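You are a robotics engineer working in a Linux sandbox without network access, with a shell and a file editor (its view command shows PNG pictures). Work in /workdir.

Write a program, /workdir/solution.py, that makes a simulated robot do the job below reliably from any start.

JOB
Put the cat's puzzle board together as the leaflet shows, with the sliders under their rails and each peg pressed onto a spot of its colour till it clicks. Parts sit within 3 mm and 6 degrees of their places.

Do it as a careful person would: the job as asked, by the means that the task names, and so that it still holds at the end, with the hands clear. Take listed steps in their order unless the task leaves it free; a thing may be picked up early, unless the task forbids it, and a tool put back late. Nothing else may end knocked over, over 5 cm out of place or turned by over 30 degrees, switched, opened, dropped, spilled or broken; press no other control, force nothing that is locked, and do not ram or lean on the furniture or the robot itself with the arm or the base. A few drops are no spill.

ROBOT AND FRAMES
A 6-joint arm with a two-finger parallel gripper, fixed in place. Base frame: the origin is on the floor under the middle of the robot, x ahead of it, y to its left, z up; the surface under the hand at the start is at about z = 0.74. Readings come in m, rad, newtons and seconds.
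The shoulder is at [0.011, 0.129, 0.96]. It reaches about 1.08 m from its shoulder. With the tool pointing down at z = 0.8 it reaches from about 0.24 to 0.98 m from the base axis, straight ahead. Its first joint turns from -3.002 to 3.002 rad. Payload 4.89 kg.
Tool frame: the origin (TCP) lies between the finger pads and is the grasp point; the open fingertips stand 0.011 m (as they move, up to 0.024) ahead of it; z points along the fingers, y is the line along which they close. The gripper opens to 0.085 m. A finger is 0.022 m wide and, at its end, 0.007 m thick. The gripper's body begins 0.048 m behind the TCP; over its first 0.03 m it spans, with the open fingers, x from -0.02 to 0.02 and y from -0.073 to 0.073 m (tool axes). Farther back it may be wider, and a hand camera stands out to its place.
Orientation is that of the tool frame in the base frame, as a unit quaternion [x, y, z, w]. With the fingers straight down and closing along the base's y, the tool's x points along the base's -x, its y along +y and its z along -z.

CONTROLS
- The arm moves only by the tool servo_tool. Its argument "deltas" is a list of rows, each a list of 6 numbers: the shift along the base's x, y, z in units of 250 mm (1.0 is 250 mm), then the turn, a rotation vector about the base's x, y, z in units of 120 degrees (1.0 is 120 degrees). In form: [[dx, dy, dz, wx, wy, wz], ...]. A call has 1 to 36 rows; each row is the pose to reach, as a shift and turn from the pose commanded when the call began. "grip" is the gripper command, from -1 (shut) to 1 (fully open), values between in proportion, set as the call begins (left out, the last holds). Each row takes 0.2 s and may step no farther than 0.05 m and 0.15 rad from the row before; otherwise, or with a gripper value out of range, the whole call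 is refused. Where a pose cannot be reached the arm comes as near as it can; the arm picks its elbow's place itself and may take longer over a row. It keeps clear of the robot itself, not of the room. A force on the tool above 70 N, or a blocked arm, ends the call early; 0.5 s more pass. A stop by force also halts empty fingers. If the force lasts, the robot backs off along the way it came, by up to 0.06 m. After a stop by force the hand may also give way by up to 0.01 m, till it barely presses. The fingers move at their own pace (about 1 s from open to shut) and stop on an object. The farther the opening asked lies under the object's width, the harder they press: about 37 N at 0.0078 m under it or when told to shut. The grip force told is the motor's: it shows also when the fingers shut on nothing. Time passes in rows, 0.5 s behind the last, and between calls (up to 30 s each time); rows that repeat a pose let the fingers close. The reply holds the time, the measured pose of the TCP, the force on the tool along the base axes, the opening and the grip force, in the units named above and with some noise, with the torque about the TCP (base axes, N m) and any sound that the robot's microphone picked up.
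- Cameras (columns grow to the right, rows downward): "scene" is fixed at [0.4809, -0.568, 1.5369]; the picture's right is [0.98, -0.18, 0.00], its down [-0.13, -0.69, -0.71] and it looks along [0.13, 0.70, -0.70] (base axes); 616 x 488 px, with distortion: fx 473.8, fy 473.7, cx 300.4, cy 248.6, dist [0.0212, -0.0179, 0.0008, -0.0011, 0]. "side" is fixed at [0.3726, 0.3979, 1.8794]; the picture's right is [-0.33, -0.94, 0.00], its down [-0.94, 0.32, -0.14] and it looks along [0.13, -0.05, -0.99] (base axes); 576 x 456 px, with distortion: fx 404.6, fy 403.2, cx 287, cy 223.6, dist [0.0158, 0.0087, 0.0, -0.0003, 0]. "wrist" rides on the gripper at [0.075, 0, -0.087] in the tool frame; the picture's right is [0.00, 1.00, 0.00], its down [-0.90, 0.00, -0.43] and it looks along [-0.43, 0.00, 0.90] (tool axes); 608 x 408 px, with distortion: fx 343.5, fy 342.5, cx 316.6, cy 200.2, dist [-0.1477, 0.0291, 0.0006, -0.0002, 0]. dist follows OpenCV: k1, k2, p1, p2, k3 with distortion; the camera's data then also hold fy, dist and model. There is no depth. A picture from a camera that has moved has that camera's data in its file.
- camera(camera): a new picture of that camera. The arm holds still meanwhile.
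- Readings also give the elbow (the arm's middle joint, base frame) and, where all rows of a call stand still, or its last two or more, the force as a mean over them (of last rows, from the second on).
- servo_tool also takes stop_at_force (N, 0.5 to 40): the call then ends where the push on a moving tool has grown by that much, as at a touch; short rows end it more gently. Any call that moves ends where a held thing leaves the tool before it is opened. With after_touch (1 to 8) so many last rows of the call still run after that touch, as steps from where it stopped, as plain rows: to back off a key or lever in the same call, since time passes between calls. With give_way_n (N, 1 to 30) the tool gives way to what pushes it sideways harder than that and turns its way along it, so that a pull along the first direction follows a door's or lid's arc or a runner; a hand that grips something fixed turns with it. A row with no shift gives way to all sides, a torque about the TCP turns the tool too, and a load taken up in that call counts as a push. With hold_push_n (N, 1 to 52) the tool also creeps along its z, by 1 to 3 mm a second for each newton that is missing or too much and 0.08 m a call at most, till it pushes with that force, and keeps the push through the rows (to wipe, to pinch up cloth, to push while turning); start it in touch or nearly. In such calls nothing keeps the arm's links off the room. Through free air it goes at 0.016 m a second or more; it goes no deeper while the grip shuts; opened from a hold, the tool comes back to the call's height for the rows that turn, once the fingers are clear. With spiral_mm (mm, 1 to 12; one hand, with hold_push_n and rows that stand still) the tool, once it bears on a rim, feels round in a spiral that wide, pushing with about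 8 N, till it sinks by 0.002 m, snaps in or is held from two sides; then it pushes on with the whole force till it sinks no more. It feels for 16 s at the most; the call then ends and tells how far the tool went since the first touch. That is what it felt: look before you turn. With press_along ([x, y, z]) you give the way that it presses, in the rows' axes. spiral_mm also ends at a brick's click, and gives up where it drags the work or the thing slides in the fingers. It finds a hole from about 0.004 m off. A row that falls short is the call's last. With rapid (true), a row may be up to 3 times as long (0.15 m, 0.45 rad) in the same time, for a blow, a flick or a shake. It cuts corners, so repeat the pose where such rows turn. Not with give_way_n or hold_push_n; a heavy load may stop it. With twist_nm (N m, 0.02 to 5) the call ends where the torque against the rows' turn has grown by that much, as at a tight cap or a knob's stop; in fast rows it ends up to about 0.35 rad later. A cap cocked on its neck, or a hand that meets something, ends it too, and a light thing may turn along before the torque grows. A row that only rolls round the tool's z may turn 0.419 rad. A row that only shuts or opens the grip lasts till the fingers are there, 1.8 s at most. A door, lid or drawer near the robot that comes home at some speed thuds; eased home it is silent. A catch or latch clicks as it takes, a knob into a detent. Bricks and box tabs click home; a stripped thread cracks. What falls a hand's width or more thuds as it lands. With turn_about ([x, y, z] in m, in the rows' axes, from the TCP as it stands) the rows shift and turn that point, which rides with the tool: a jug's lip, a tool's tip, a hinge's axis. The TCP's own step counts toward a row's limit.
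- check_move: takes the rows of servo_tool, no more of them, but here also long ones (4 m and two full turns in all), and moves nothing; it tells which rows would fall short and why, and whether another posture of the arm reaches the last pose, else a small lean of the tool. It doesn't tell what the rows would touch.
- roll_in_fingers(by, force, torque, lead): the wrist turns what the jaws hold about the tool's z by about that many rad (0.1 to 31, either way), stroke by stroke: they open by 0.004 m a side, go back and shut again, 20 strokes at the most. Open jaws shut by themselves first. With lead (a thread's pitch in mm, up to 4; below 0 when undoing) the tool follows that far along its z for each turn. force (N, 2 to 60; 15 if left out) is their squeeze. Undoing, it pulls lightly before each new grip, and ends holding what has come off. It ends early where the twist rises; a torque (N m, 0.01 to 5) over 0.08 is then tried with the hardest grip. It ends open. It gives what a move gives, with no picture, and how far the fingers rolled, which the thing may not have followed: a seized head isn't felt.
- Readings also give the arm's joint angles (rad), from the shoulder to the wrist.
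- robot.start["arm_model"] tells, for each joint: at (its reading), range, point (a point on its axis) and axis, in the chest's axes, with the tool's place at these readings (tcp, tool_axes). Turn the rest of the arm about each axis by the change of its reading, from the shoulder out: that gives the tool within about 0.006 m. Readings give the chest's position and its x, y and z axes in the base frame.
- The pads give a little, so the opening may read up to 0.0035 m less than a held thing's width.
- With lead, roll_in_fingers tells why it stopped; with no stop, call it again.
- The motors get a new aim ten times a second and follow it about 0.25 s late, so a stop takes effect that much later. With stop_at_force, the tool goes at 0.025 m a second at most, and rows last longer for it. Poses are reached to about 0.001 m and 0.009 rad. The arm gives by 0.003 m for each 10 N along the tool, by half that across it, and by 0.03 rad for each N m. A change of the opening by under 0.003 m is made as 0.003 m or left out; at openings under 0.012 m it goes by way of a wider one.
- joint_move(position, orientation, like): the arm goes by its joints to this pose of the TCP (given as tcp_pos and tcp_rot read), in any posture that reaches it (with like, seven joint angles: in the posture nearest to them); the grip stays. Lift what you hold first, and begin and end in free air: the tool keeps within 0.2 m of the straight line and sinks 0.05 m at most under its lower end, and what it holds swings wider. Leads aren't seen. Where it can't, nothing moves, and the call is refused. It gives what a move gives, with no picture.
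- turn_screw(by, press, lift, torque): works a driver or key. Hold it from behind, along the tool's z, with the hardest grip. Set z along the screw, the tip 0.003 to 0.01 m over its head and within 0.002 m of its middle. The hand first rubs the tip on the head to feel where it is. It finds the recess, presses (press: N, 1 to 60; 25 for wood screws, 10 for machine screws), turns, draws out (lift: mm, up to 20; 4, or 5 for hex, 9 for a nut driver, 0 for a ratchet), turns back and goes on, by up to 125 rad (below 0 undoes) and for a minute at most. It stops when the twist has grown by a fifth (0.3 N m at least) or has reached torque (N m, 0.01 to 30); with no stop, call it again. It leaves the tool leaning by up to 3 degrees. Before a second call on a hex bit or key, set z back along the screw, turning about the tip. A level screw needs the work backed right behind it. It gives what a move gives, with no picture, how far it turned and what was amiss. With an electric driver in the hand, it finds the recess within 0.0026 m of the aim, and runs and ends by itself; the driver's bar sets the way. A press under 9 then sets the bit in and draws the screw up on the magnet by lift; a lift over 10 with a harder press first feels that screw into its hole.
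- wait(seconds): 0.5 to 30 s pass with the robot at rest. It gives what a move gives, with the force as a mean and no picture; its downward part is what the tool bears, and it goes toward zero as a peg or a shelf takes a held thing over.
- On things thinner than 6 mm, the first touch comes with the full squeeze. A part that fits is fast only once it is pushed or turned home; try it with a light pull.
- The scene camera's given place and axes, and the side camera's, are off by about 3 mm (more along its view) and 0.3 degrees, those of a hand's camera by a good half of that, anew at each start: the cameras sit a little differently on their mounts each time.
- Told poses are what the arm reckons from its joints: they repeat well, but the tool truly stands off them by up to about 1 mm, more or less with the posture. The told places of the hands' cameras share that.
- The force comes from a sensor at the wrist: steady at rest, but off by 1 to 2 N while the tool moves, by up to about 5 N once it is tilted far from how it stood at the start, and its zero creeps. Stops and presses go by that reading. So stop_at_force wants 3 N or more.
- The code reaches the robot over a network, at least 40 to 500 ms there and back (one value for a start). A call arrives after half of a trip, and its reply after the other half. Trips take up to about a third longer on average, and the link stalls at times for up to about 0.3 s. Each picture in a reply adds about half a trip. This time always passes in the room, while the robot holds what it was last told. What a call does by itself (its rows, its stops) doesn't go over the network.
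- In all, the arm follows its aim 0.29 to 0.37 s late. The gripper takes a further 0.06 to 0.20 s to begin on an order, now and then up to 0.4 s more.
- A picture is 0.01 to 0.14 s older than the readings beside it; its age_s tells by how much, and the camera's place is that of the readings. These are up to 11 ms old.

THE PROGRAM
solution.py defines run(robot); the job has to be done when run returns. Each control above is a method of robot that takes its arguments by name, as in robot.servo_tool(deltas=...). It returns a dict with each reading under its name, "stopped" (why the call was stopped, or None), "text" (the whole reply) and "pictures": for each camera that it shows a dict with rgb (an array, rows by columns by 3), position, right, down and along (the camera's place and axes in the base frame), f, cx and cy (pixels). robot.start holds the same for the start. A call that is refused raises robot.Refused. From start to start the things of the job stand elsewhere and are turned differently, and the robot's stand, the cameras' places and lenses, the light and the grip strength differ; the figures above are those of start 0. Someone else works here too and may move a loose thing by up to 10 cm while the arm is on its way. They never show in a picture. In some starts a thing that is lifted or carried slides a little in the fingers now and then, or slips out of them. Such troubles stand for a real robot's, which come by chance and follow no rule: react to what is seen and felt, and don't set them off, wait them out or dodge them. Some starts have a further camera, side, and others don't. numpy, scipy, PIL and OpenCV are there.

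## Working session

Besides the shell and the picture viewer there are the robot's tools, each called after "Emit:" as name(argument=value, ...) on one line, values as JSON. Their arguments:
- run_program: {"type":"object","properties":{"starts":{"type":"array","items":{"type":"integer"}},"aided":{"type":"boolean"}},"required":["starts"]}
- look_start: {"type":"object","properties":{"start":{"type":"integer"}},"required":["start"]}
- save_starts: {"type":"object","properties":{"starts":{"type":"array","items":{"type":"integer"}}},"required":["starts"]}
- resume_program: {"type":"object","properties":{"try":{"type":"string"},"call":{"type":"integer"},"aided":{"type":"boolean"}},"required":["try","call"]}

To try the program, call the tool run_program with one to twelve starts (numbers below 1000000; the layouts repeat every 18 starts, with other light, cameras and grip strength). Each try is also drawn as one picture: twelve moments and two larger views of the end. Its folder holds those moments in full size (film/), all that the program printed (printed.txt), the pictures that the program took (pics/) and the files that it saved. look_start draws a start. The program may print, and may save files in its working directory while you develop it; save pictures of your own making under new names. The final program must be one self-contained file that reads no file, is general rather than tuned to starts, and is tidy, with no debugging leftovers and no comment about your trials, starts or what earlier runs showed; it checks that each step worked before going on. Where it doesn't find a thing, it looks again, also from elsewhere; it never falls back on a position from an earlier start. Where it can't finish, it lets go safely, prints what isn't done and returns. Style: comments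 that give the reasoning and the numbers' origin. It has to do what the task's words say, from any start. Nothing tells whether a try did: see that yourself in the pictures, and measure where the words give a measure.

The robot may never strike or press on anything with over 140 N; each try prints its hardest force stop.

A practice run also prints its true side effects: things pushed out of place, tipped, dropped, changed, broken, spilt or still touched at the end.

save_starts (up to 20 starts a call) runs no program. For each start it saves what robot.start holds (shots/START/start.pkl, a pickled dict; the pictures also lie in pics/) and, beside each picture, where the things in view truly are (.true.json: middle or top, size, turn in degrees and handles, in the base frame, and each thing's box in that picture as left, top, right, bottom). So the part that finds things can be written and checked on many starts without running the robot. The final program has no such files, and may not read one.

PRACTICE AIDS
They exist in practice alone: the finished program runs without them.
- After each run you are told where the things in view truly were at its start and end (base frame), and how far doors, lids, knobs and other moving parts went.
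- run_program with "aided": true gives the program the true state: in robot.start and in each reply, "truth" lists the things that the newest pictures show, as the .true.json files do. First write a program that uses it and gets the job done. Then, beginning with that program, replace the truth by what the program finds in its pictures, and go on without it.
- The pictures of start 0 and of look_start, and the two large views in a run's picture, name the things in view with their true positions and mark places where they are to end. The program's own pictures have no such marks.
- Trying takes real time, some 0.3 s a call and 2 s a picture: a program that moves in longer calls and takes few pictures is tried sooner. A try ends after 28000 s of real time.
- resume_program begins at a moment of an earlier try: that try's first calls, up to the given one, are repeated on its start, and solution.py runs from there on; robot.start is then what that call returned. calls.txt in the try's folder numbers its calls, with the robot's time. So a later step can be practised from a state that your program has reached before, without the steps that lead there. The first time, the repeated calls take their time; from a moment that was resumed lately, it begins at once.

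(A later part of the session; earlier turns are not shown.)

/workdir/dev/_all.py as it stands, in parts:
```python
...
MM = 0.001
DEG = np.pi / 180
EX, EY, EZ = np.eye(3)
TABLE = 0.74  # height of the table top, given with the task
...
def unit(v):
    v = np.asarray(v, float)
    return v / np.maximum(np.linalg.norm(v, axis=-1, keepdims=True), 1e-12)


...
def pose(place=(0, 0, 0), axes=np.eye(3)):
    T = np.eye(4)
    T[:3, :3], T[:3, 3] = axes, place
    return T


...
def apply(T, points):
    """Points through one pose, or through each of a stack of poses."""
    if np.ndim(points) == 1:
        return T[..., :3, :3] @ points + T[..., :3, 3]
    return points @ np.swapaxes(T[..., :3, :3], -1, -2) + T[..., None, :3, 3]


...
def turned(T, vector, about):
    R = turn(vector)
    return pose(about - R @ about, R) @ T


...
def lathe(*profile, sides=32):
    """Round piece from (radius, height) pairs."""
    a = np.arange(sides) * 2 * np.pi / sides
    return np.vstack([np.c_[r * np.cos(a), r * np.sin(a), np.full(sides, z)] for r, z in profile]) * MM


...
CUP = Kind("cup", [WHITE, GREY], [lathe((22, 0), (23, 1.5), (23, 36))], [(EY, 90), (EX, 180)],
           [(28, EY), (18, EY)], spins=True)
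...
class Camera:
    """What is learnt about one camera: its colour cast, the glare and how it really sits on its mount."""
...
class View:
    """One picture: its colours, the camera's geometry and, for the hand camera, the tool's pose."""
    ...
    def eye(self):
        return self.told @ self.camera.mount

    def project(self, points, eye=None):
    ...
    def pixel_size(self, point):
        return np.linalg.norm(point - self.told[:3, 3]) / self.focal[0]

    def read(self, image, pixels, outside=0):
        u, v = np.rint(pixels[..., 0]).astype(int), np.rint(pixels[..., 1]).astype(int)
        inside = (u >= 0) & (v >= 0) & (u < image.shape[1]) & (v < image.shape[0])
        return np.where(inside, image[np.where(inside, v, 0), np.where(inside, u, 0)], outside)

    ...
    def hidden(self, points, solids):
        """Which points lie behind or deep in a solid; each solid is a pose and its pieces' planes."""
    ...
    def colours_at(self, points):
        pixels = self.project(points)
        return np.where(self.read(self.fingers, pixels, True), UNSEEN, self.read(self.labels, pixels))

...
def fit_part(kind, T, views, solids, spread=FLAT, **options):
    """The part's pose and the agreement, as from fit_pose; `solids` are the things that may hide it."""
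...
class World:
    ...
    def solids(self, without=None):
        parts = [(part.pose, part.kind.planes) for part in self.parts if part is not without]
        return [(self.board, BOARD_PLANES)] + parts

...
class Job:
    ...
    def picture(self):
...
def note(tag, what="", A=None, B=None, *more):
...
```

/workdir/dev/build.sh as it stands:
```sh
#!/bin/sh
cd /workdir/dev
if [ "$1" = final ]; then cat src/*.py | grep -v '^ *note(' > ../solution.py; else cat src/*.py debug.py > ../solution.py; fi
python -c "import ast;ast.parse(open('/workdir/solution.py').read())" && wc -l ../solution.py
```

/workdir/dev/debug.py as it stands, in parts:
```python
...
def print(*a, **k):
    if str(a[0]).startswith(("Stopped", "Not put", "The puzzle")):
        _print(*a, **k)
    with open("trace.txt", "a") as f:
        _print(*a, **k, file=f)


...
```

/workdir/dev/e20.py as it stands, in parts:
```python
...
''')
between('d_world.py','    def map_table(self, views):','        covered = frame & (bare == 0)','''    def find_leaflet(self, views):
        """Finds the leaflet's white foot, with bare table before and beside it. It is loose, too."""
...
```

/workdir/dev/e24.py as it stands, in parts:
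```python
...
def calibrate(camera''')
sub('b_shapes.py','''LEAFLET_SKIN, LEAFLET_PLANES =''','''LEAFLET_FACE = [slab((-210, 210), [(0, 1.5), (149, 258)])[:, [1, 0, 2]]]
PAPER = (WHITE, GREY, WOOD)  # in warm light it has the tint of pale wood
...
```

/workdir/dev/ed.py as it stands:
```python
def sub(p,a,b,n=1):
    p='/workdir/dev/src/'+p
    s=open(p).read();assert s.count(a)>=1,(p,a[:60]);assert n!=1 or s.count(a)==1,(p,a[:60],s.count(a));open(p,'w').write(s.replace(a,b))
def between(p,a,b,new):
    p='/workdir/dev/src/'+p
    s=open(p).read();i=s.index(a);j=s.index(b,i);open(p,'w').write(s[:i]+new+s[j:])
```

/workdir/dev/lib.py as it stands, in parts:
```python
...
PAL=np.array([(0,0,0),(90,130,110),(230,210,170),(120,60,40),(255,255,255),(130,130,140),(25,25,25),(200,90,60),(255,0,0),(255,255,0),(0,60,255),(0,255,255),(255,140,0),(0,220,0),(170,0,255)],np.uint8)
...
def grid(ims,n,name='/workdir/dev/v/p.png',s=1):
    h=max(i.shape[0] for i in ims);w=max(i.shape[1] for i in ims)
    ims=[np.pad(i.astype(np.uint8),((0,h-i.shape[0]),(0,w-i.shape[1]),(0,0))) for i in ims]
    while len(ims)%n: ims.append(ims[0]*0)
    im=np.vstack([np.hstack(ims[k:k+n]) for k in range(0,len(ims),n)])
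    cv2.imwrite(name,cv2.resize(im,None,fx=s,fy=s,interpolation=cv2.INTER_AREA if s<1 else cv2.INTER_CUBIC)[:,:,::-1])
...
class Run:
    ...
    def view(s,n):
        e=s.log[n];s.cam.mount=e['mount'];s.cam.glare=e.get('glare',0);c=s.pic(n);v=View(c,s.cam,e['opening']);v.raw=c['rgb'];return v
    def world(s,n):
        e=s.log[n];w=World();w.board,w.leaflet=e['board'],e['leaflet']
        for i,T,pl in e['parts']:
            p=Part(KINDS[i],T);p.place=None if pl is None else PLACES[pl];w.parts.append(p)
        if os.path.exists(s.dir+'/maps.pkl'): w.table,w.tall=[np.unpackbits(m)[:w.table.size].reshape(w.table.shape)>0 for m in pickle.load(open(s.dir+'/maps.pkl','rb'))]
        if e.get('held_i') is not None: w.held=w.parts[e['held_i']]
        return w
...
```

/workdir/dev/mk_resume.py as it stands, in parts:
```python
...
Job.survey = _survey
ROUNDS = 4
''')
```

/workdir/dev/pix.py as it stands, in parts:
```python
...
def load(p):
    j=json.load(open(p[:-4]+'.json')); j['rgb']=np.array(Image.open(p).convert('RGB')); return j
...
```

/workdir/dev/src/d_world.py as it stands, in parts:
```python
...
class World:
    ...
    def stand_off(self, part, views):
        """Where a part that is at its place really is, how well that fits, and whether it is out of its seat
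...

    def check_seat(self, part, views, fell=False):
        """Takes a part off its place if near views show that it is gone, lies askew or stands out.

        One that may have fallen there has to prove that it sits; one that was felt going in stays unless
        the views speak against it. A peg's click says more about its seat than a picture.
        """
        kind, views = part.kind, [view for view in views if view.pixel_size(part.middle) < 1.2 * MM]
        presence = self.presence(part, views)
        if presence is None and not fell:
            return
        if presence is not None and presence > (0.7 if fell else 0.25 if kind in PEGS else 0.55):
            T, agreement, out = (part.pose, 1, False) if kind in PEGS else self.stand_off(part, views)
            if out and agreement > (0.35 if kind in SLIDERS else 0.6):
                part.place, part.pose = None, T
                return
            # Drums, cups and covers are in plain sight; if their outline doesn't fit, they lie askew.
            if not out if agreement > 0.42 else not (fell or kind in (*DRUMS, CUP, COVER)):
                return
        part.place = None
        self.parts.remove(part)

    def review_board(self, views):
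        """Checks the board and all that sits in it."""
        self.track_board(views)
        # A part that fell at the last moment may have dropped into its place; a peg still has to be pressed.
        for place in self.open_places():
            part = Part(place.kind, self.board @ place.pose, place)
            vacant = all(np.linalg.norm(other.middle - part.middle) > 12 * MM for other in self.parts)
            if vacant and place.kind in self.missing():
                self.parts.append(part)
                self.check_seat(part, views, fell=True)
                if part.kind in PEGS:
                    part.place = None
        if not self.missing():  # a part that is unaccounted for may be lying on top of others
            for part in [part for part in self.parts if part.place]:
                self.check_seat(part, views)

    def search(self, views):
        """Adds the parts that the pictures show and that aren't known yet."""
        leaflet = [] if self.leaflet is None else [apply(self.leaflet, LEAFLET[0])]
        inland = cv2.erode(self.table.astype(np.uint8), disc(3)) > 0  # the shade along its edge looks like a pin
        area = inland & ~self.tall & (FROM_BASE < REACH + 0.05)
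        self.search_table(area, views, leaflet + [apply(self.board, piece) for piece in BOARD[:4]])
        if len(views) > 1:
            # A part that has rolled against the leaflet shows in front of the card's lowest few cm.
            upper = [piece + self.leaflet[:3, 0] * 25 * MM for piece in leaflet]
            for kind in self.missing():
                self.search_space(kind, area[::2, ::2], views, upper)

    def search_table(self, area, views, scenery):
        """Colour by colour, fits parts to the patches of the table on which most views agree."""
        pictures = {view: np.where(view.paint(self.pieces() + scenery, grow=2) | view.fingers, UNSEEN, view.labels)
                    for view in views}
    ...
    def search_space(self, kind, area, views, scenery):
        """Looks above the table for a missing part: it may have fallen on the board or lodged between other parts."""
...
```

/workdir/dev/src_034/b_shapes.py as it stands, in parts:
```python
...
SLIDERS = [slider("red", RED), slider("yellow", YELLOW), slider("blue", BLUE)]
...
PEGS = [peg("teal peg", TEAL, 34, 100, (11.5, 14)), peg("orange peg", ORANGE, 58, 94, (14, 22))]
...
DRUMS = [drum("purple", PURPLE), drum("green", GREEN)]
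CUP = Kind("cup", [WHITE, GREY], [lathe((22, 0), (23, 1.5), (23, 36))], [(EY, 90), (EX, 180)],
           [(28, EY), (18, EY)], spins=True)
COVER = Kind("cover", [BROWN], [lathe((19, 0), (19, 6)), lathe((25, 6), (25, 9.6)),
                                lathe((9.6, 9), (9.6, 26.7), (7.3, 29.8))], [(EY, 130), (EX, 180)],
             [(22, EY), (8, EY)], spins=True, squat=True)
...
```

View /workdir/dev/v/p.png

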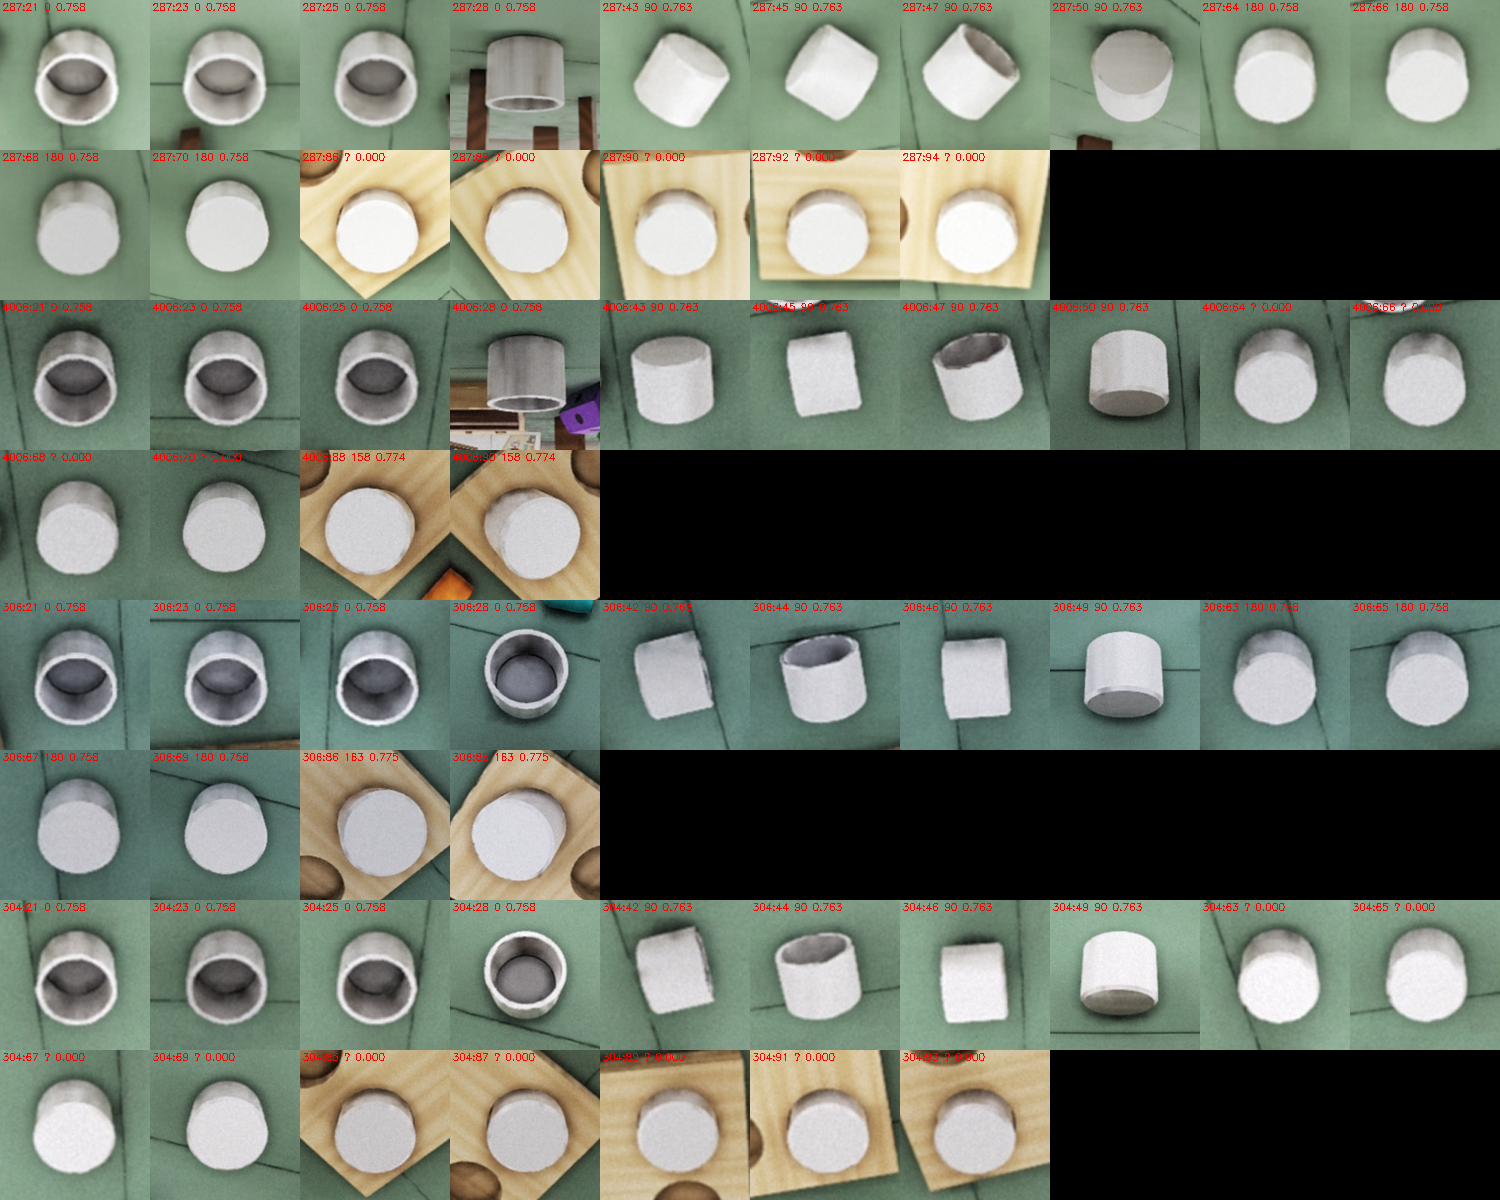

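```bash
cd /workdir/dev; cat > c2.py <<'E'
from lib import *
def hollow(view,T,z,solids):
    ring=lathe((21.3,z)); inner=np.vstack([lathe((r,z),sides=16) for r in (5,10,15)])
    out=[]
    for pts in ring,inner:
        P=apply(T,pts); px=view.project(P)
        ok=(view.colours_at(P)!=UNSEEN)&~view.hidden(P,solids)
        if ok.mean()<0.8: return None
        out.append(np.log(view.read(view.rgb.mean(2),px[ok])+6))
    return np.median(out[0])-np.percentile(out[1],20), np.ptp(np.percentile(out[1],[10,90]))
for s in (287,4006,306,304,116):
    R=Run(f'039_start{s}')
    ns=sorted(R.log)
    for n in ns:
        e=R.log[n]; w=R.world(n if n>ns[8] else ns[9]) if len(ns)>9 else None; 
        if w is None: continue
        v=R.view(n); R.cam.mount=R.log[ns[9]]['mount']
        for c in [p for p in w.parts if p.kind is CUP and p is not w.held]:
            T=fit_part(CUP,c.pose,[v],w.solids(without=c))[0] if n>ns[8] else c.pose
            for z,sg in ((0,-1),(36,1)):
                face=sg*T[:3,2]@unit(v.eye[:3,3]-apply(T,EZ*z*MM))
                if face>0.15:
                    h=hollow(v,T,z,w.solids(without=c))
                    truly_open=(z==36)==(n<=ns[11])
                    if h: print(s,n,'OPEN  ' if truly_open else 'closed','face %.2f px %.2f'%(face,v.pixel_size(c.middle)/MM),np.round(h,2))
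E
python c2.py | sort -k3,3 -k8,8 | column -c 200
```

```text
bash: column: command not found
```

```bash
cd /workdir/dev; python c2.py > c2.out; grep OPEN c2.out | sort -t'[' -k2 -n | head -25; echo; grep closed c2.out | sort -t'[' -k2 -n | tail -25; wc -l c2.out
```

```text
4006 47 OPEN   face 0.39 px 0.87 [0.08 0.36]
287 47 OPEN   face 0.29 px 0.87 [0.09 0.23]
304 44 OPEN   face 0.40 px 0.87 [0.19 0.27]
306 44 OPEN   face 0.40 px 0.87 [0.22 0.43]
4006 28 OPEN   face 0.20 px 0.55 [0.41 0.63]
287 28 OPEN   face 0.19 px 0.54 [0.48 0.54]
287 23 OPEN   face 0.88 px 0.89 [0.69 0.58]
287 19 OPEN   face 0.55 px 1.39 [0.7  0.33]
287 3 OPEN   face 0.93 px 1.27 [0.7  0.51]
287 25 OPEN   face 0.88 px 0.89 [0.8  0.59]
287 21 OPEN   face 0.88 px 0.88 [0.87 0.7 ]
306 5 OPEN   face 0.96 px 1.24 [0.89 0.47]
4006 5 OPEN   face 0.91 px 1.30 [0.96 0.52]
287 5 OPEN   face 0.83 px 1.42 [0.97 0.7 ]
304 3 OPEN   face 0.91 px 1.30 [1.01 0.5 ]
4006 25 OPEN   face 0.88 px 0.89 [1.01 0.65]
304 28 OPEN   face 0.95 px 0.54 [1.03 0.74]
4006 21 OPEN   face 0.88 px 0.88 [1.08 0.65]
4006 3 OPEN   face 0.91 px 1.30 [1.08 0.78]
304 21 OPEN   face 0.88 px 0.88 [1.11 0.6 ]
306 3 OPEN   face 0.84 px 1.41 [1.12 0.65]
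4006 23 OPEN   face 0.88 px 0.88 [1.12 0.77]
304 5 OPEN   face 0.88 px 1.35 [1.13 0.59]
304 17 OPEN   face 0.80 px 0.97 [1.15 0.66]
306 23 OPEN   face 0.88 px 0.88 [1.16 0.75]

287 92 closed face 0.88 px 0.87 [-0.01  0.01]
306 67 closed face 0.88 px 0.89 [-0.01  0.02]
306 69 closed face 0.91 px 0.57 [-0.01  0.02]
306 88 closed face 0.88 px 0.56 [-0.01  0.01]
287 70 closed face 0.92 px 0.57 [0.   0.02]
287 86 closed face 0.89 px 0.55 [0.   0.01]
287 88 closed face 0.89 px 0.56 [0.   0.01]
304 85 closed face 0.89 px 0.55 [0.   0.02]
304 89 closed face 0.88 px 0.87 [-0.    0.02]
304 91 closed face 0.87 px 0.87 [0.   0.02]
306 86 closed face 0.88 px 0.55 [0.   0.02]
4006 88 closed face 0.89 px 0.55 [-0.    0.02]
4006 90 closed face 0.88 px 0.56 [0.   0.02]
304 87 closed face 0.89 px 0.56 [0.01 0.02]
287 50 closed face 0.86 px 0.55 [0.08 0.12]
4006 43 closed face 0.40 px 0.87 [0.12 0.13]
306 49 closed face 0.37 px 0.55 [0.23 0.13]
304 49 closed face 0.36 px 0.53 [0.24 0.28]
4006 50 closed face 0.37 px 0.54 [0.31 0.12]
4006 58 closed face 0.62 px 0.23 [0.94 0.66]
4006 70 closed face 1.00 px 0.53 [1.02 0.63]
304 91 closed face 0.84 px 0.92 [1.05 0.52]
4006 66 closed face 0.96 px 0.81 [1.07 0.73]
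4006 64 closed face 0.89 px 0.88 [1.15 0.7 ]
4006 68 closed face 0.84 px 0.92 [1.22 0.74]
74 c2.out
```

```bash
cd /workdir/dev; cat pix.py | head -40; ls ../shots | wc -l; ls ../shots/200 ../shots/200/pics; grep -h "new cup" ../runs/0{2,3}*/trace.txt | awk '{ if ($(NF-2)>0.6 && $NF==1.0) print $(NF-3)}' | sort | uniq -c
```

```text
"""Collects labelled pixels from the survey pictures of all runs (parts' poses from a traced run of the same layout)."""
from lib import *
import json
def load(p):
    j=json.load(open(p[:-4]+'.json')); j['rgb']=np.array(Image.open(p).convert('RGB')); return j
def wrists(d): return sorted(glob.glob(d+'/pics/*_wrist.png'),key=lambda p:int(p.split('/')[-1].split('_')[0]))
def layouts():
    L={}
    for d in sorted(glob.glob('/workdir/runs/0*_start*')):
        if not os.path.exists(d+'/log.pkl') or int(d.split('/')[-1][:3]) not in (9,10,15,23): continue
        log=pickle.load(open(d+'/log.pkl','rb'))
        if len(log)<10 or len(log[9]['parts'])!=19+0 and len(log[9]['parts'])!=sum(1 for _ in PLACES): continue
        L[int(d.split('start')[1])%18]=log[9]
    return L
def runs():
    R={}
    for d in sorted(glob.glob('/workdir/runs/0*_start*')):
        if len(wrists(d))>=10 and int(d.split('/')[-1][:3]) not in (11,12,13,14,16,17,18,19,20) and int(d.split('/')[-1][:3])>=9: R[int(d.split('start')[1])]=d
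    return R
if __name__=='__main__':
    L=layouts(); print(sorted(L), len(PLACES)); out={}
    for s,d in runs().items():
        if s%18 not in L: continue
        e=L[s%18]; cam=Camera(); rows=[]
        for k,p in enumerate(wrists(d)[1:10]):
            v=View(load(p),cam,0.085); truth=np.zeros(v.labels.shape,np.uint8)
            items=[(np.linalg.norm(T[:3,3]-v.eye[:3,3]),[apply(T,q) for q in KINDS[i].pieces],KINDS[i].colours[0]) for i,T,_ in e['parts']]
            truth[v.paint([apply(e['board'],block((-158,158),(-98,98),(24,)))])]=WOOD
            truth[v.paint([apply(e['board'],q) for q in MARKS],grow=2)]=0
            for _,pcs,c in sorted(items,key=lambda t:-t[0]):
                truth[v.paint(pcs,grow=3)]=0; truth[cv2.erode(v.paint(pcs).astype(np.uint8),disc(3))>0]=c
            truth[cv2.erode((v.labels==BENCH).astype(np.uint8),disc(3))>0]=BENCH
            truth[v.fingers]=0
            for c in range(1,15):
                px=v.rgb[truth==c]
                if len(px):
                    px=px[np.random.default_rng(0).permutation(len(px))[:(150 if c<3 else 1+len(px)//6)]]
                    rows.append(np.c_[px,np.full(len(px),c),np.full(len(px),k),np.tile(cam.cast,(len(px),1))])
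        out[s]=np.vstack(rows).astype(np.float32)
    pickle.dump(out,open('pix.pkl','wb')); print(len(out))
118
../shots/200:
pics
start.pkl

../shots/200/pics:
000_scene.json
000_scene.png
000_scene.true.json
000_side.json
000_side.png
000_side.true.json
000_wrist.json
000_wrist.png
000_wrist.true.json
     57 0
      1 90
```

```bash
cd /workdir/dev; cat > c3.py <<'E'
from pix import *
rows=[]
for d in sorted(glob.glob('/workdir/shots/*')):
    f=d+'/pics/000_wrist'
    if not os.path.exists(f+'.true.json'): continue
    tr=json.load(open(f+'.true.json')); tr=tr if isinstance(tr,list) else tr.get('things',tr)
    v=View(load(f+'.png'),Camera(),0.085)
    for t in tr:
        if 'cup' in t['name'] and 'cover' not in t['name']:
            T=pose((*t['centre'][:2],TABLE))
            T,a=fit_part(CUP,T,[v],[])
            ring=apply(T,lathe((21.3,36))); inner=apply(T,np.vstack([lathe((r,36),sides=16) for r in (5,10,15)]))
            if (v.colours_at(np.vstack([ring,inner]))==UNSEEN).any(): continue
            face=unit(v.eye[:3,3]-ring.mean(0))[2]
            b=lambda P: np.log(v.read(v.rgb,v.project(P)).mean(1)+6)
            rows.append((np.median(b(ring))-np.percentile(b(inner),20),face,v.pixel_size(ring[0])/MM,a,int(d.split('/')[-1]),v.camera.cast[2]))
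rows.sort(); print(len(rows)); print(np.array(rows[:14]))
R=Run('039_start116')
for n in sorted(R.log):
    v=R.view(n)
    for t in R.log[n]['truth'] or []:
        if 'cup' in t['name'] and 'cover' not in t['name']:
            T,a=fit_part(CUP,pose((*t['centre'][:2],TABLE)),[v],[])
            ring=apply(T,lathe((21.3,36))); inner=apply(T,np.vstack([lathe((r,36),sides=16) for r in (5,10,15)]))
            b=lambda P: np.log(v.read(v.rgb,v.project(P)).mean(1)+6)
            print(n,t['centre'],a,np.median(b(ring))-np.percentile(b(inner),20),unit(v.eye[:3,3]-ring.mean(0))[2],v.pixel_size(ring[0])/MM)
E
python c3.py; cat ../runs/039_start116/trace.txt | grep -v rows | cut -c1-150
```

```text
  3 picture
  5 picture
  7 picture
  9 picture
  11 picture
  13 picture
  15 picture
  17 picture
  19 picture
  # survey  at [848.4  36.1 740. ] tilt 0 0.98 0.96 -0.42 -1.33 0.52
  # new upright at [958.4 456.  740. ] tilt 0 0.98 0.95 1.0
  # new upright at [902.3 325.3 740. ] tilt 0 0.95 0.93 1.0
  # new cover at [1026.4 -227.7  740. ] tilt 0 0.92 0.93 1.0
  # new upright at [677.  200.5 740. ] tilt 0 0.91 0.93 1.0
  # new cover at [ 832.  -237.4  740. ] tilt 0 0.91 0.92 1.0
  # new cup at [767.7 348.2 740. ] tilt 0 0.86 0.89 1.0
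  # new cup at [570.9 180.7 761.4] tilt 99 0.5 0.86 1.0
  # new green drum at [685.1 451.3 740. ] tilt 0 0.78 0.99 1.0
  # new purple drum at [877.4 417.9 740. ] tilt 0 0.9 0.96 1.0
  # new orange peg at [613.2  86.7 751.8] tilt 94 0.98 0.95 1.0
  # new orange peg at [ 623.8 -472.4  751.8] tilt 94 0.79 0.81 1.0
  # new orange peg at [703.9 -94.5 751.8] tilt 94 0.83 0.87 1.0
  # new teal peg at [ 737.4 -170.2  752.9] tilt 100 0.95 0.88 1.0
  # new teal peg at [ 582.1 -152.3  752.9] tilt 100 1.0 0.92 1.0
  # new teal peg at [ 611.9 -248.4  752.9] tilt 100 1.0 0.85 1.0
  # new stop pin at [613.7 -80.3 740. ] tilt 0 0.96 0.76 1.0
  # new blue slider at [ 668.9 -349.4  740. ] tilt 0 0.99 0.93 1.0
  # new yellow slider at [ 587.3 -380.5  740. ] tilt 0 0.91 1.0 1.0
  # new red slider at [ 752.4 -303.3  740. ] tilt 0 0.97 0.96 1.0
  # new cup at [1029.6 -106.3  749.6] tilt 91 0.47 0.81 1.0
  # new cup at [782.9 656.2 763. ] tilt 90 0.09 0.46 1.0
  # new cup at [ 777.9 -559.5  763. ] tilt 90 0.13 0.48 1.0Traceback (most recent call last):
  File "/workdir/dev/c3.py", line 16, in <module>
    rows.append((np.median(b(ring))-np.percentile(b(inner),20),face,v.pixel_size(ring[0])/MM,a,int(d.split('/')[-1]),v.camera.cast[2]))
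                           ~^^^^^^
  File "/workdir/dev/c3.py", line 15, in <lambda>
    b=lambda P: np.log(v.read(v.rgb,v.project(P)).mean(1)+6)
                       ~~~~~~^^^^^^^^^^^^^^^^^^^^
  File "/workdir/dev/_all.py", line 463, in read
    return np.where(inside, image[np.where(inside, v, 0), np.where(inside, u, 0)], outside)
           ~~~~~~~~^^^^^^^^^^^^^^^^^^^^^^^^^^^^^^^^^^^^^^^^^^^^^^^^^^^^^^^^^^^^^^^^^^^^^^^^
ValueError: operands could not be broadcast together with shapes (32,) (32,3) () 
```

```bash
cd /workdir/dev; sed -i 's/v.read(v.rgb,v.project(P)).mean(1)/v.read(v.rgb.mean(2),v.project(P))/' c3.py; python c3.py; cat > c4.py <<'E'
from lib import *
R=Run('039_start116'); ims=[]
R.cam.glare=0.96
for n in sorted(R.log):
    R.log[n]['glare']=0.96
    v=R.view(n); c=np.array([0.571,0.181,0.758])
    px=v.project(c); r=int(0.06/v.pixel_size(c))
    for I in v.raw,PAL[v.labels]:
        im=np.pad(I,((300,300),(300,300),(0,0)))[max(int(px[1])+300-r,0):int(px[1])+300+r,max(int(px[0])+300-r,0):int(px[0])+300+r]
        if im.size: ims.append(cv2.resize(im,(200,200),interpolation=cv2.INTER_NEAREST))
grid(ims,6)
E
python c4.py
```

```text
112
[[  0.557   0.623   1.723   0.778 217.      4.994]
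 [  0.585   0.986   1.053   0.918 256.      4.972]
 [  0.609   0.593   1.739   1.    281.      4.918]
 [  0.629   0.55    1.969   1.    207.      5.031]
 [  0.68    0.757   1.381   0.923 116.      5.056]
 [  0.692   0.64    1.523   0.964 205.      4.978]
 [  0.707   0.93    1.109   1.    116.      5.056]
 [  0.728   0.648   1.856   0.976 230.      4.89 ]
 [  0.729   0.615   1.442   1.    228.      4.85 ]
 [  0.732   0.55    1.975   1.    225.      5.053]
 [  0.742   0.649   1.452   1.    295.      5.034]
 [  0.77    0.604   1.918   0.87  224.      4.96 ]
 [  0.773   0.605   1.45    1.    259.      5.001]
 [  0.773   0.733   1.637   1.    247.      5.18 ]]
3 [0.57, 0.162, 0.758] 0.9761904761904762 0.9600177 0.8799296461611725 1.2866832071704566
3 [0.768, 0.348, 0.758] 1.0 0.6327548 0.9260230903071319 1.2512226816744492
5 [0.57, 0.162, 0.758] 0.9 0.7558689 0.9481253036586609 1.1957481970973296
5 [0.768, 0.348, 0.758] 0.9807692307692307 0.9582572 0.7472385790754735 1.5428419539323455
7 [0.57, 0.162, 0.758] 0.0 0.0 0.6506404269729056 1.7433424066646583
7 [0.768, 0.348, 0.758] 0.0 0.0 0.5095382672819045 2.2435846411534617
9 [0.57, 0.162, 0.758] 0.0 0.0 0.623955593577136 1.801836307345098
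9 [0.768, 0.348, 0.758] 0.0 0.0 0.5276039837121299 2.154199809104351
11 [0.57, 0.162, 0.758] 0.0 0.0 0.8228602882348612 1.3509332113777381
11 [0.768, 0.348, 0.758] 0.7450980392156863 0.9127331 0.7798050117166355 1.453557651535626
13 [0.57, 0.162, 0.758] 0.0 0.0 0.8342637575650229 1.3385791429988652
13 [0.768, 0.348, 0.758] 1.0 0.62596464 0.9993126475941096 1.140616681507587
15 [0.57, 0.162, 0.758] 0.6666666666666666 0.0 0.6859433716755203 1.0261458311112286
15 [0.768, 0.348, 0.758] 0.0 0.0 0.8018852524417357 0.9044424241016918
17 [0.57, 0.162, 0.758] 0.0 0.0 0.8032278296595402 0.8915059605459743
17 [0.768, 0.348, 0.758] 0.0 0.0 0.6219174471412328 1.1949884297696782
19 [0.57, 0.162, 0.758] 0.37777777777777777 0.79632425 0.556244383926251 1.288723293679685
19 [0.768, 0.348, 0.758] 0.425 0.0 0.48304341093379644 1.5181658182078708
```

View /workdir/dev/v/p.png

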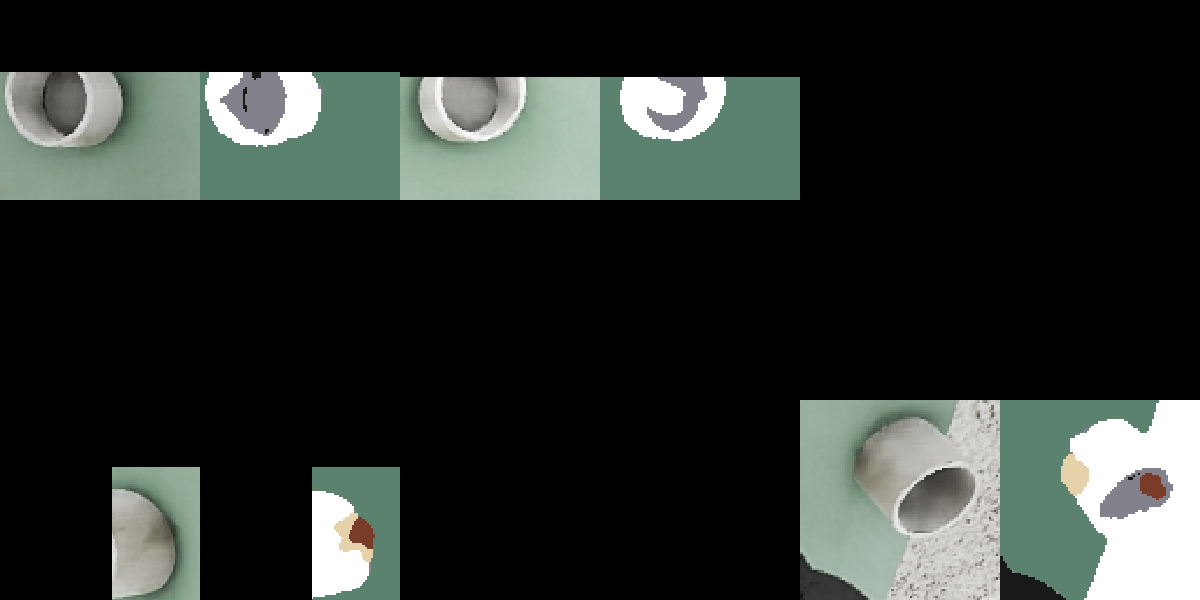

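```bash
cd /workdir/dev; cat > e40.py <<'E'
from ed import *
between('d_world.py','    def check_seat(','    def review_board(','''    def is_reversed(self, cup, views):
        """Whether a cup's mouth is at the other end than its pose has it, which its outline can't tell.
        The open end's rim is 1.7 or more times as bright as the inside, while the closed end is even."""
        votes, solids = 0, self.solids(without=cup)
        for view, z in product(views, (0, CUP.height / MM)):
            rim, inside = (apply(cup.pose, lathe(*[(r, z) for r in radii])) for radii in ((21.3,), (5, 10, 15)))
            end = np.vstack([rim, inside])
            facing = unit(rim.mean(0) - cup.middle) @ unit(view.eye[:3, 3] - rim.mean(0)) > np.cos(50 * DEG)
            if facing and np.all(view.colours_at(end) != UNSEEN) and not view.hidden(end, solids).any():
                rim, inside = (view.read(view.rgb.mean(2), view.project(points)) for points in (rim, inside))
                hollow = np.median(rim) > 1.3 * np.percentile(inside, 20)
                votes += 1 if hollow == (z == 0) else -1
        note("reversed", votes)
        return votes > 0

    def check_seat(self, part, views, fell=False):
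        """Takes a part off its place if near views show that it is gone, lies askew or stands out.

        One that may have fallen there has to prove that it sits; one that was felt going in stays unless
        the views speak against it. A peg's click says more about its seat than a picture.
        """
        kind, views = part.kind, [view for view in views if view.pixel_size(part.middle) < 1.2 * MM]
        presence = self.presence(part, views)
        if presence is None and not fell:
            return
        if presence is not None and presence > (0.7 if fell else 0.25 if kind in PEGS else 0.55):
            T, agreement, out = (part.pose, 1, False) if kind in PEGS else self.stand_off(part, views)
            if out and agreement > (0.35 if kind in SLIDERS else 0.6):
                part.place, part.pose = None, T
                return
            if agreement > 0.42:
                seated = not out and not (kind is CUP and self.is_reversed(part, views))
            else:  # drums, cups and covers are in plain sight; if their outline doesn't fit, they lie askew
                seated = not (fell or kind in (*DRUMS, CUP, COVER))
            if seated:
                return
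        part.place = None
        self.parts.remove(part)

''')
sub('d_world.py','''                self.search_space(kind, area[::2, ::2], views, upper)
''','''                self.search_space(kind, area[::2, ::2], views, upper)
        for part in self.parts:
            if part.kind is CUP and not part.place and part is not self.held and self.is_reversed(part, views):
                part.pose = turned(part.pose, part.pose[:3, 0] * np.pi, part.middle)
''')
sub('b_shapes.py','[(28, EY), (18, EY)], spins=True)','[(28, EY), (18, EY), (8, EY)], spins=True)') if False else None
E
python e40.py; grep -n "(28, EY), (18, EY)" src/*.py
```

```text
src/b_shapes.py:163:           [(28, EY), (18, EY)], spins=True)
```

```bash
cd /workdir/dev; cat > e41.py <<'E'
from ed import *
between('d_world.py','    def is_reversed(','    def review_board(','''    def check_mouth(self, cup, views):
        """Turns a cup's pose round if its mouth is at the other end, which its outline can't tell.
        The open end's rim is 1.7 or more times as bright as the inside, while the closed end is evenly white."""
        votes, solids = 0, self.solids(without=cup)
        for view, z in product(views, (0, CUP.height / MM)):
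            rim, inside = (apply(cup.pose, lathe(*[(r, z) for r in radii])) for radii in ((21.3,), (5, 10, 15)))
            end = np.vstack([rim, inside])
            facing = unit(rim.mean(0) - cup.middle) @ unit(view.eye[:3, 3] - rim.mean(0)) > np.cos(50 * DEG)
            if facing and np.all(view.colours_at(end) != UNSEEN) and not view.hidden(end, solids).any():
                outer, inner = (view.read(view.rgb.mean(2), view.project(points)) for points in (rim, inside))
                hollow = np.median(outer) > 1.3 * np.percentile(inner, 20)
                if np.mean(CUP.own[view.colours_at(rim if hollow else inside)]) > 0.7:  # else something lies on it
                    votes += 1 if hollow == (z == 0) else -1
        note("mouth", votes)
        if votes > 0:
            cup.place, cup.pose = None, turned(cup.pose, cup.pose[:3, 0] * np.pi, cup.middle)

    def check_seat(self, part, views, fell=False):
        """Takes a part off its place if near views show that it is gone, lies askew or stands out.

        One that may have fallen there has to prove that it sits; one that was felt going in stays unless
        the views speak against it. A peg's click says more about its seat than a picture.
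        """
        kind, views = part.kind, [view for view in views if view.pixel_size(part.middle) < 1.2 * MM]
        presence = self.presence(part, views)
        if presence is None and not fell:
            return
        if presence is not None and presence > (0.7 if fell else 0.25 if kind in PEGS else 0.55):
            T, agreement, out = (part.pose, 1, False) if kind in PEGS else self.stand_off(part, views)
            if out and agreement > (0.35 if kind in SLIDERS else 0.6):
                part.place, part.pose = None, T
                return
            # Drums, cups and covers are in plain sight; if their outline doesn't fit, they lie askew.
            half_hidden = not fell and kind not in (*DRUMS, CUP, COVER)
            if (agreement > 0.42 and not out) or (agreement <= 0.42 and half_hidden):
                if kind is CUP:
                    self.check_mouth(part, views)
                return
        part.place = None
        self.parts.remove(part)

''')
sub('d_world.py','''            if part.kind is CUP and not part.place and part is not self.held and self.is_reversed(part, views):
                part.pose = turned(part.pose, part.pose[:3, 0] * np.pi, part.middle)
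''','''            if part.kind is CUP and not part.place and part is not self.held:
                self.check_mouth(part, views)
''')
sub('b_shapes.py','[(28, EY), (18, EY)], spins=True)','[(28, EY), (18, EY), (8, EY)], spins=True)')
E
python e41.py; cat > c5.py <<'E'
from lib import *
import _all
for s in (287,4006,306,304):
    R=Run(f'039_start{s}'); ns=sorted(R.log); out=[]
    for n in ns[9:]:
        w=R.world(n); v=R.view(n)
        for k,c in enumerate(p for p in w.parts if p.kind is CUP and p is not w.held):
            c.pose=fit_part(CUP,c.pose,[v],w.solids(without=c))[0]; T=c.pose
            w.check_mouth(c,[v]); out.append(f"{n}.{k}:{'FLIP' if T is not c.pose else '-'}")
    print(s,*out)
E
python c5.py
```

```text
287 21.0:- 23.0:- 25.0:- 28.0:- 43.0:- 45.0:- 47.0:- 50.0:FLIP 64.0:FLIP 66.0:FLIP 68.0:FLIP 70.0:FLIP 86.0:FLIP 88.0:FLIP 90.0:FLIP 92.0:FLIP 94.0:FLIP
4006 21.0:- 23.0:- 25.0:- 28.0:- 43.0:- 45.0:- 47.0:- 50.0:- 58.0:- 64.0:FLIP 64.1:- 66.0:FLIP 66.1:- 68.0:FLIP 68.1:- 70.0:FLIP 70.1:- 79.0:- 88.0:FLIP 88.1:- 90.0:FLIP 90.1:-
306 21.0:- 23.0:- 25.0:- 28.0:FLIP 42.0:- 44.0:- 46.0:- 49.0:- 63.0:FLIP 63.1:- 65.0:FLIP 65.1:- 67.0:FLIP 67.1:- 69.0:FLIP 69.1:- 77.0:- 86.0:FLIP 86.1:- 88.0:FLIP 88.1:-
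304 21.0:- 23.0:- 25.0:- 28.0:FLIP 42.0:- 44.0:- 46.0:- 49.0:- 63.0:FLIP 65.0:FLIP 67.0:FLIP 69.0:FLIP 77.0:- 85.0:FLIP 85.1:- 87.0:FLIP 87.1:- 89.0:FLIP 89.1:- 91.0:FLIP 91.1:- 93.0:FLIP 93.1:-
```

```bash
cd /workdir/dev; sed -i 's/^ROUNDS = 4/ROUNDS = 14/' mk_resume.py; ./build.sh && python mk_resume.py; grep -h -B3 -A3 "left the tool\|leaves the tool" ../runs/0*/trace.txt | head -30 | cut -c1-330
```

```text
2024 ../solution.py
  277 t=560.4 rows 7 {'stop_at_force': 7} p=[ 770.2 -102.6  768.1] F=[-0.7, -0.4, 0.0] o=31.9/0.0 
  278 t=561.9 rows 1 {'grip': -1.0} p=[ 770.2 -102.6  768.3] F=[-0.4, -0.4, 0.1] o=22.1/36.7 mean force: [-0.62, -0.32, 0.16]
  279 t=563.4 rows 2  p=[ 770.1 -102.7  800.3] F=[-0.1, -0.4, -1.3] o=22.1/37.1 
  280 t=565.5 rows 15  p=[761.2  92.8 836.8] F=[-0.2, -0.5, -0.5] o=0.0/28.4 stopped in row 7: the held thing left the tool; the commanded pose is now the measured one
Setback: stopped in row 7: the held thing left the tool; the commanded pose is now the measured one
  281 t=567.5 rows 5  p=[761.   92.8 936.6] F=[-0.9, -0.6, -0.9] o=0.0/28.5 
  282 t=570.1 rows 8 {'grip': 1.0} p=[730.1 331.7 941.6] F=[0.2, 0.0, 0.1] o=84.7/0.3 
  283 picture
--
  448 t=903.8 rows 5 {'stop_at_force': 7} p=[909.6  18.4 767.2] F=[1.5, 0.7, 1.9] o=31.7/0.1 
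  449 t=905.3 rows 1 {'grip': -1.0} p=[909.6  18.4 767.2] F=[1.5, 0.6, 2.1] o=21.1/37.3 mean force: [1.56, 0.39, 2.17]
  450 t=906.7 rows 2  p=[909.5  18.3 799.2] F=[0.5, 0.3, 0.7] o=21.1/37.4 
  451 t=910.1 rows 22  p=[836.9  21.3 811.4] F=[1.5, 0.0, 2.0] o=0.0/29.9 stopped in row 13: the held thing left the tool; the commanded pose is now the measured one
Setback: stopped in row 13: the held thing left the tool; the commanded pose is now the measured one
  452 t=912.1 rows 5  p=[836.5  21.4 911.6] F=[0.9, 0.0, 2.0] o=0.0/30.0 
  453 t=915.9 rows 10 {'grip': 1.0} p=[755.9 336.9 941.5] F=[0.2, -0.1, -1.0] o=85.2/0.2 
  454 picture
--
  315 t=595.3 rows 4 {'stop_at_force': 7} p=[ 617.4 -180.9  767.4] F=[-1.9, 0.3, 2.4] o=32.4/0.2 
  316 t=596.7 rows 1 {'grip': -1.0} p=[ 617.4 -180.9  767.6] F=[-1.6, 0.2, 2.9] o=21.6/43.8 mean force: [-1.67, 0.15, 2.75]
  317 t=598.0 rows 2  p=[ 617.  -181.3  800. ] F=[-1.6, 0.1, 2.0] o=21.6/0.1 
  318 t=598.9 rows 21  p=[ 616.5 -181.4  800.6] F=[-1.5, 0.1, 2.0] o=0.0/32.4 stopped in row 1: the held thing left the tool; the commanded pose is now the measured one
Setback: stopped in row 1: the held thing left the tool; the commanded pose is now the measured one
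  319 t=600.7 rows 5  p=[ 616.8 -181.5  900.4] F=[-1.5, 0.2, 1.9] o=0.0/32.0 
  320 t=606.0 rows 22 {'grip': 1.0} p=[746.2 -64.7 938.5] F=[0.0, -0.3, 0.2] o=84.8/0.1 
  321 t=607.5 rows 3 {'grip': 1.0} p=[757.9 -54.  942. ] F=[-0.1, -0.5, 0.1] o=84.8/0.0 
--
  526 t=1011.5 rows 5 {'stop_at_force': 7} p=[752.7 523.6 770.8] F=[0.7, 1.3, 0.7] o=54.0/0.0 
  527 t=1013.8 rows 1 {'grip': -1.0} p=[752.7 523.5 771.1] F=[0.3, 1.2, 1.0] o=43.5/44.6 mean force: [0.33, 1.17, 1.03]
  528 t=1015.1 rows 2  p=[752.7 523.7 803.1] F=[0.7, 1.2, -0.1] o=43.5/44.4 
```

Emit:
resume_program(try="runs/035_start4006", call=692, aided=true)

```text
start 4006: the program ran to its end; ended at 1655 s after 171 calls; force stops 0; side effects: none; picture: runs/040_start4006/film.png
truly, at the start (base frame, m): puzzle board middle [0.79, 0.0, 0.758], turned -90.0 degrees; red slider middle [0.833, -0.508, 0.753], turned -101.0 degrees; yellow slider middle [0.615, -0.212, 0.753], turned -72.0 degrees; blue slider middle [1.039, -0.406, 0.753], turned -120.0 degrees; stop pin middle [0.819, -0.201, 0.761], turned -172.0 degrees; notched upright middle [0.581, 0.077, 0.782], turned -59.0 degrees; notched upright middle [0.868, 0.221, 0.782], turned -129.0 degrees; notched upright middle [0.804, 0.301, 0.782], turned -36.0 degrees; green treat drum middle [0.988, 0.317, 0.759], turned 35.0 degrees; purple treat drum middle [0.725, 0.226, 0.759], turned -20.0 degrees; treat cup middle [0.62, 0.163, 0.758], turned -177.0 degrees; cup cover middle [0.879, -0.319, 0.755], turned 15.0 degrees; treat cup middle [0.625, 0.347, 0.758], turned -27.0 degrees; cup cover middle [0.716, -0.238, 0.755], turned -89.0 degrees; tall orange peg middle [0.931, -0.127, 0.75], turned -86.0 degrees; short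 teal peg middle [0.604, -0.125, 0.75], turned -124.0 degrees
truly, at the end (base frame, m): puzzle board middle [0.789, 0.0, 0.758], turned -90.0 degrees; red slider middle [0.726, 0.103, 0.777], turned -91.0 degrees; yellow slider middle [0.725, 0.053, 0.777], turned -91.0 degrees; blue slider middle [0.725, 0.002, 0.777], turned -90.0 degrees; stop pin middle [0.725, -0.048, 0.768], turned -158.0 degrees; notched upright middle [0.854, 0.128, 0.789], turned -90.0 degrees; notched upright middle [0.853, 0.046, 0.789], turned -90.0 degrees; notched upright middle [0.853, -0.036, 0.789], turned 90.0 degrees; green treat drum middle [0.853, 0.086, 0.819], turned -90.0 degrees; purple treat drum middle [0.852, 0.004, 0.819], turned 89.0 degrees; treat cup middle [0.851, -0.119, 0.765], turned 137.0 degrees; cup cover middle [0.786, -0.119, 0.791], turned 30.0 degrees; treat cup middle [0.787, -0.119, 0.765], turned -58.0 degrees; cup cover middle [0.851, -0.119, 0.791], turned -74.0 degrees; tall orange peg middle [0.791, 0.061, 0.793], turned 99.0 degrees; short teal peg middle [0.791, 0.024, 0.781], turned 168.0 degrees
The puzzle is put together.
```

```bash
cd /workdir/dev; grep -E "== |Setback|mouth [1-9]|judge|new cup.* (0\.[6-9][0-9]*|1.0) [0-9.]+ 1.0$|gone" ../runs/040_start4006/trace.txt | cut -c1-150; cat rep.py; cat tr.py
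```

```text
  # judge cup d=[0.1 0.3 8.8] r=[0. 0. 0.] 0.47 8.83
  # new cup at [ 863.5 -118.7  789.5] tilt 147 0.95 0.83 1.0
  # mouth 1
  # judge blue slider d=[ 0.  -0.3  0. ] r=[0. 0. 0.] 0.87 0.02
  # judge stop pin d=[ 0.1 -0.2 -0.1] r=[-0. -0.  0.] 0.61 -0.13
  # judge upright d=[-1.   0.1  0.4] r=[0. 0. 0.] 0.58 0.37
  # judge upright d=[-0.4 -0.1  0.4] r=[0. 0. 0.] 0.69 0.37
  # judge purple drum d=[ 0.5  1.6 -0.4] r=[ 8.9 -0.   0. ] 0.84 -0.61
  # judge green drum d=[-2.4 -2.   9.5] r=[7.3 0.  0. ] 0.63 9.36
== green drum t=1366.9 call 13 cost 2.7 w 44 tilt 7>0 last False at [847.  88. 848.]
== green drum t=1402.5 call 28 cost 0.1 w 44 tilt 0>0 last True at [738. 250. 740.]
Setback: the green drum is no longer where it was
  # judge red slider d=[ 1.  -0.3  0. ] r=[0. 0. 0.] 0.98 1.02
  # judge yellow slider d=[ 1.  -3.1  0. ] r=[0. 0. 0.] 0.77 0.98
  # judge blue slider d=[ 0.3 -0.   0. ] r=[0. 0. 0.] 0.77 0.26
  # judge stop pin d=[ 0.5 -0.  -0.2] r=[-0. -0.  0.] 0.76 -0.18
  # judge upright d=[ 0.3 -0.2 -0.2] r=[0. 0. 0.] 0.89 -0.24
  # judge upright d=[ 0.1 -0.4  0.3] r=[0. 0. 0.] 0.77 0.32
  # judge upright d=[ 0.1 -0.3  0.8] r=[0. 0. 0.] 0.83 0.81
  # judge purple drum d=[0.7 1.9 0.8] r=[10.6 -0.   0. ] 0.92 0.52
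== green drum t=1433.3 call 45 cost 1.1 w 44 tilt 0>0 last True at [740. 241. 740.]
  # judge green drum d=[0.7 2.  0.9] r=[ 8.5 -0.   0. ] 0.88 0.69
== cup t=1470.9 call 66 cost 2.4 w 46 tilt 13>20 last False at [ 844. -120.  759.]
== cup t=1499.4 call 81 cost 0.1 w 46 tilt 0>0 last True at [ 694. -354.  740.]
  # judge cup d=[ 0.5 -0.5  0. ] r=[-0. -0.  0.] 0.99 0.01
== cup t=1535.5 call 103 cost 0.1 w 46 tilt 0>0 last True at [626. 346. 740.]
  # judge cup d=[0.8 0.4 0. ] r=[-0. -0.  0.] 0.99 0.05
== cover t=1573.4 call 124 cost 0.1 w 19 tilt 0>0 last True at [ 715. -239.  740.]
  # judge cover d=[ 0.3 -0.1  0. ] r=[-0. -0. -0.] 0.73 0.02
== cover t=1606.3 call 144 cost 0.1 w 19 tilt 0>0 last True at [ 879. -321.  740.]
  # judge cover d=[ 0.5 -0.7  0. ] r=[-0. -0. -0.] 0.73 0.02
  # judge red slider d=[ 0.8 -1.1  0. ] r=[0. 0. 0.] 0.95 0.76
  # judge yellow slider d=[0.5 3.5 0. ] r=[0. 0. 0.] 0.77 0.53
  # judge blue slider d=[0.2 0.  0. ] r=[0. 0. 0.] 0.77 0.23
  # judge stop pin d=[ 0.5  0.1 -0.4] r=[-0. -0. -0.] 0.69 -0.42
  # judge upright d=[-0.1 -0.5  0.2] r=[0. 0. 0.] 0.61 0.18
  # judge upright d=[ 0.1 -0.3  0.5] r=[0. 0. 0.] 0.78 0.53
  # judge purple drum d=[0.7 1.7 0.9] r=[ 9.7 -0.  -0. ] 0.88 0.63
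  # judge green drum d=[1.  2.1 0.5] r=[ 9.1 -0.  -0. ] 0.75 0.31
  # judge cover d=[ 0.7 -0.6  0.1] r=[-0. -0. -0.] 0.84 0.14
  # judge cover d=[ 0.3  0.1 -0.1] r=[-0. -0. -0.] 0.59 -0.1
import os,sys,glob,re
for d in sorted(glob.glob(f'/workdir/runs/{sys.argv[1]}_start*'),key=lambda d:int(d.split('start')[1])):
    L=[l for f in ('/trace.txt','/printed.txt') if os.path.exists(d+f) for l in open(d+f).read().splitlines()]
    ts=[l for l in L if ' t=' in l]
    print('##',d.split('/')[-1],'moves',sum(l.startswith('==') for l in L),re.search(r't=\S+',ts[-1])[0] if ts else '', 'snaps',sum('heard: snap' in l for l in L),'heads',sum('# head pressed' in l for l in L))
    cur='';n='';last=None
    for l in L:
        if l.startswith('=='): cur=l.split(' t=')[0][3:]
        m=re.match(r'  (\d+) ',l)
        if m: n=m[1]
        if l.startswith(('Setback','Stopped','Not put','The puzzle','Trace','  REFUSED')) or 'Error' in l: 
            if (cur,l)!=last: print('   ',n,cur,'|',l[:150].replace('Setback: ',''))
            last=(cur,l)
import sys,re,os,glob
d=glob.glob(f'/workdir/runs/{sys.argv[1]}')[0];a,b=int(sys.argv[2]),int(sys.argv[3]);n=0
f=d+'/trace.txt' if os.path.exists(d+'/trace.txt') else d+'/printed.txt'
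for l in open(f).read().splitlines():
    m=re.match(r'  (\d+) ',l)
    if m: n=int(m[1])
    if a<=n<=b and l.strip() and '# presence' not in l and not re.match(r'  # new .* 0\.[0-5]\d? \S+ \S+$',l):
        l=re.sub(r'mean force: \[.*?\]','',l);l=re.sub(r'; the commanded pose.*','',l);l=l.replace('the force on the tool changed by as much as was asked','FORCE').replace('it sank and bears again, or is held from two sides','SANK').replace('stopped in row','row').replace('the tool went since the first touch','went').replace("'stop_at_force'",'saf').replace("'",'')
        l=re.sub(r'\s+',' ',l)
        if len(sys.argv)>4 and (not re.search(sys.argv[4],l)): continue
        print(l[:220] if m or len(sys.argv)<=4 else f'({n}) '+l[:200])
```

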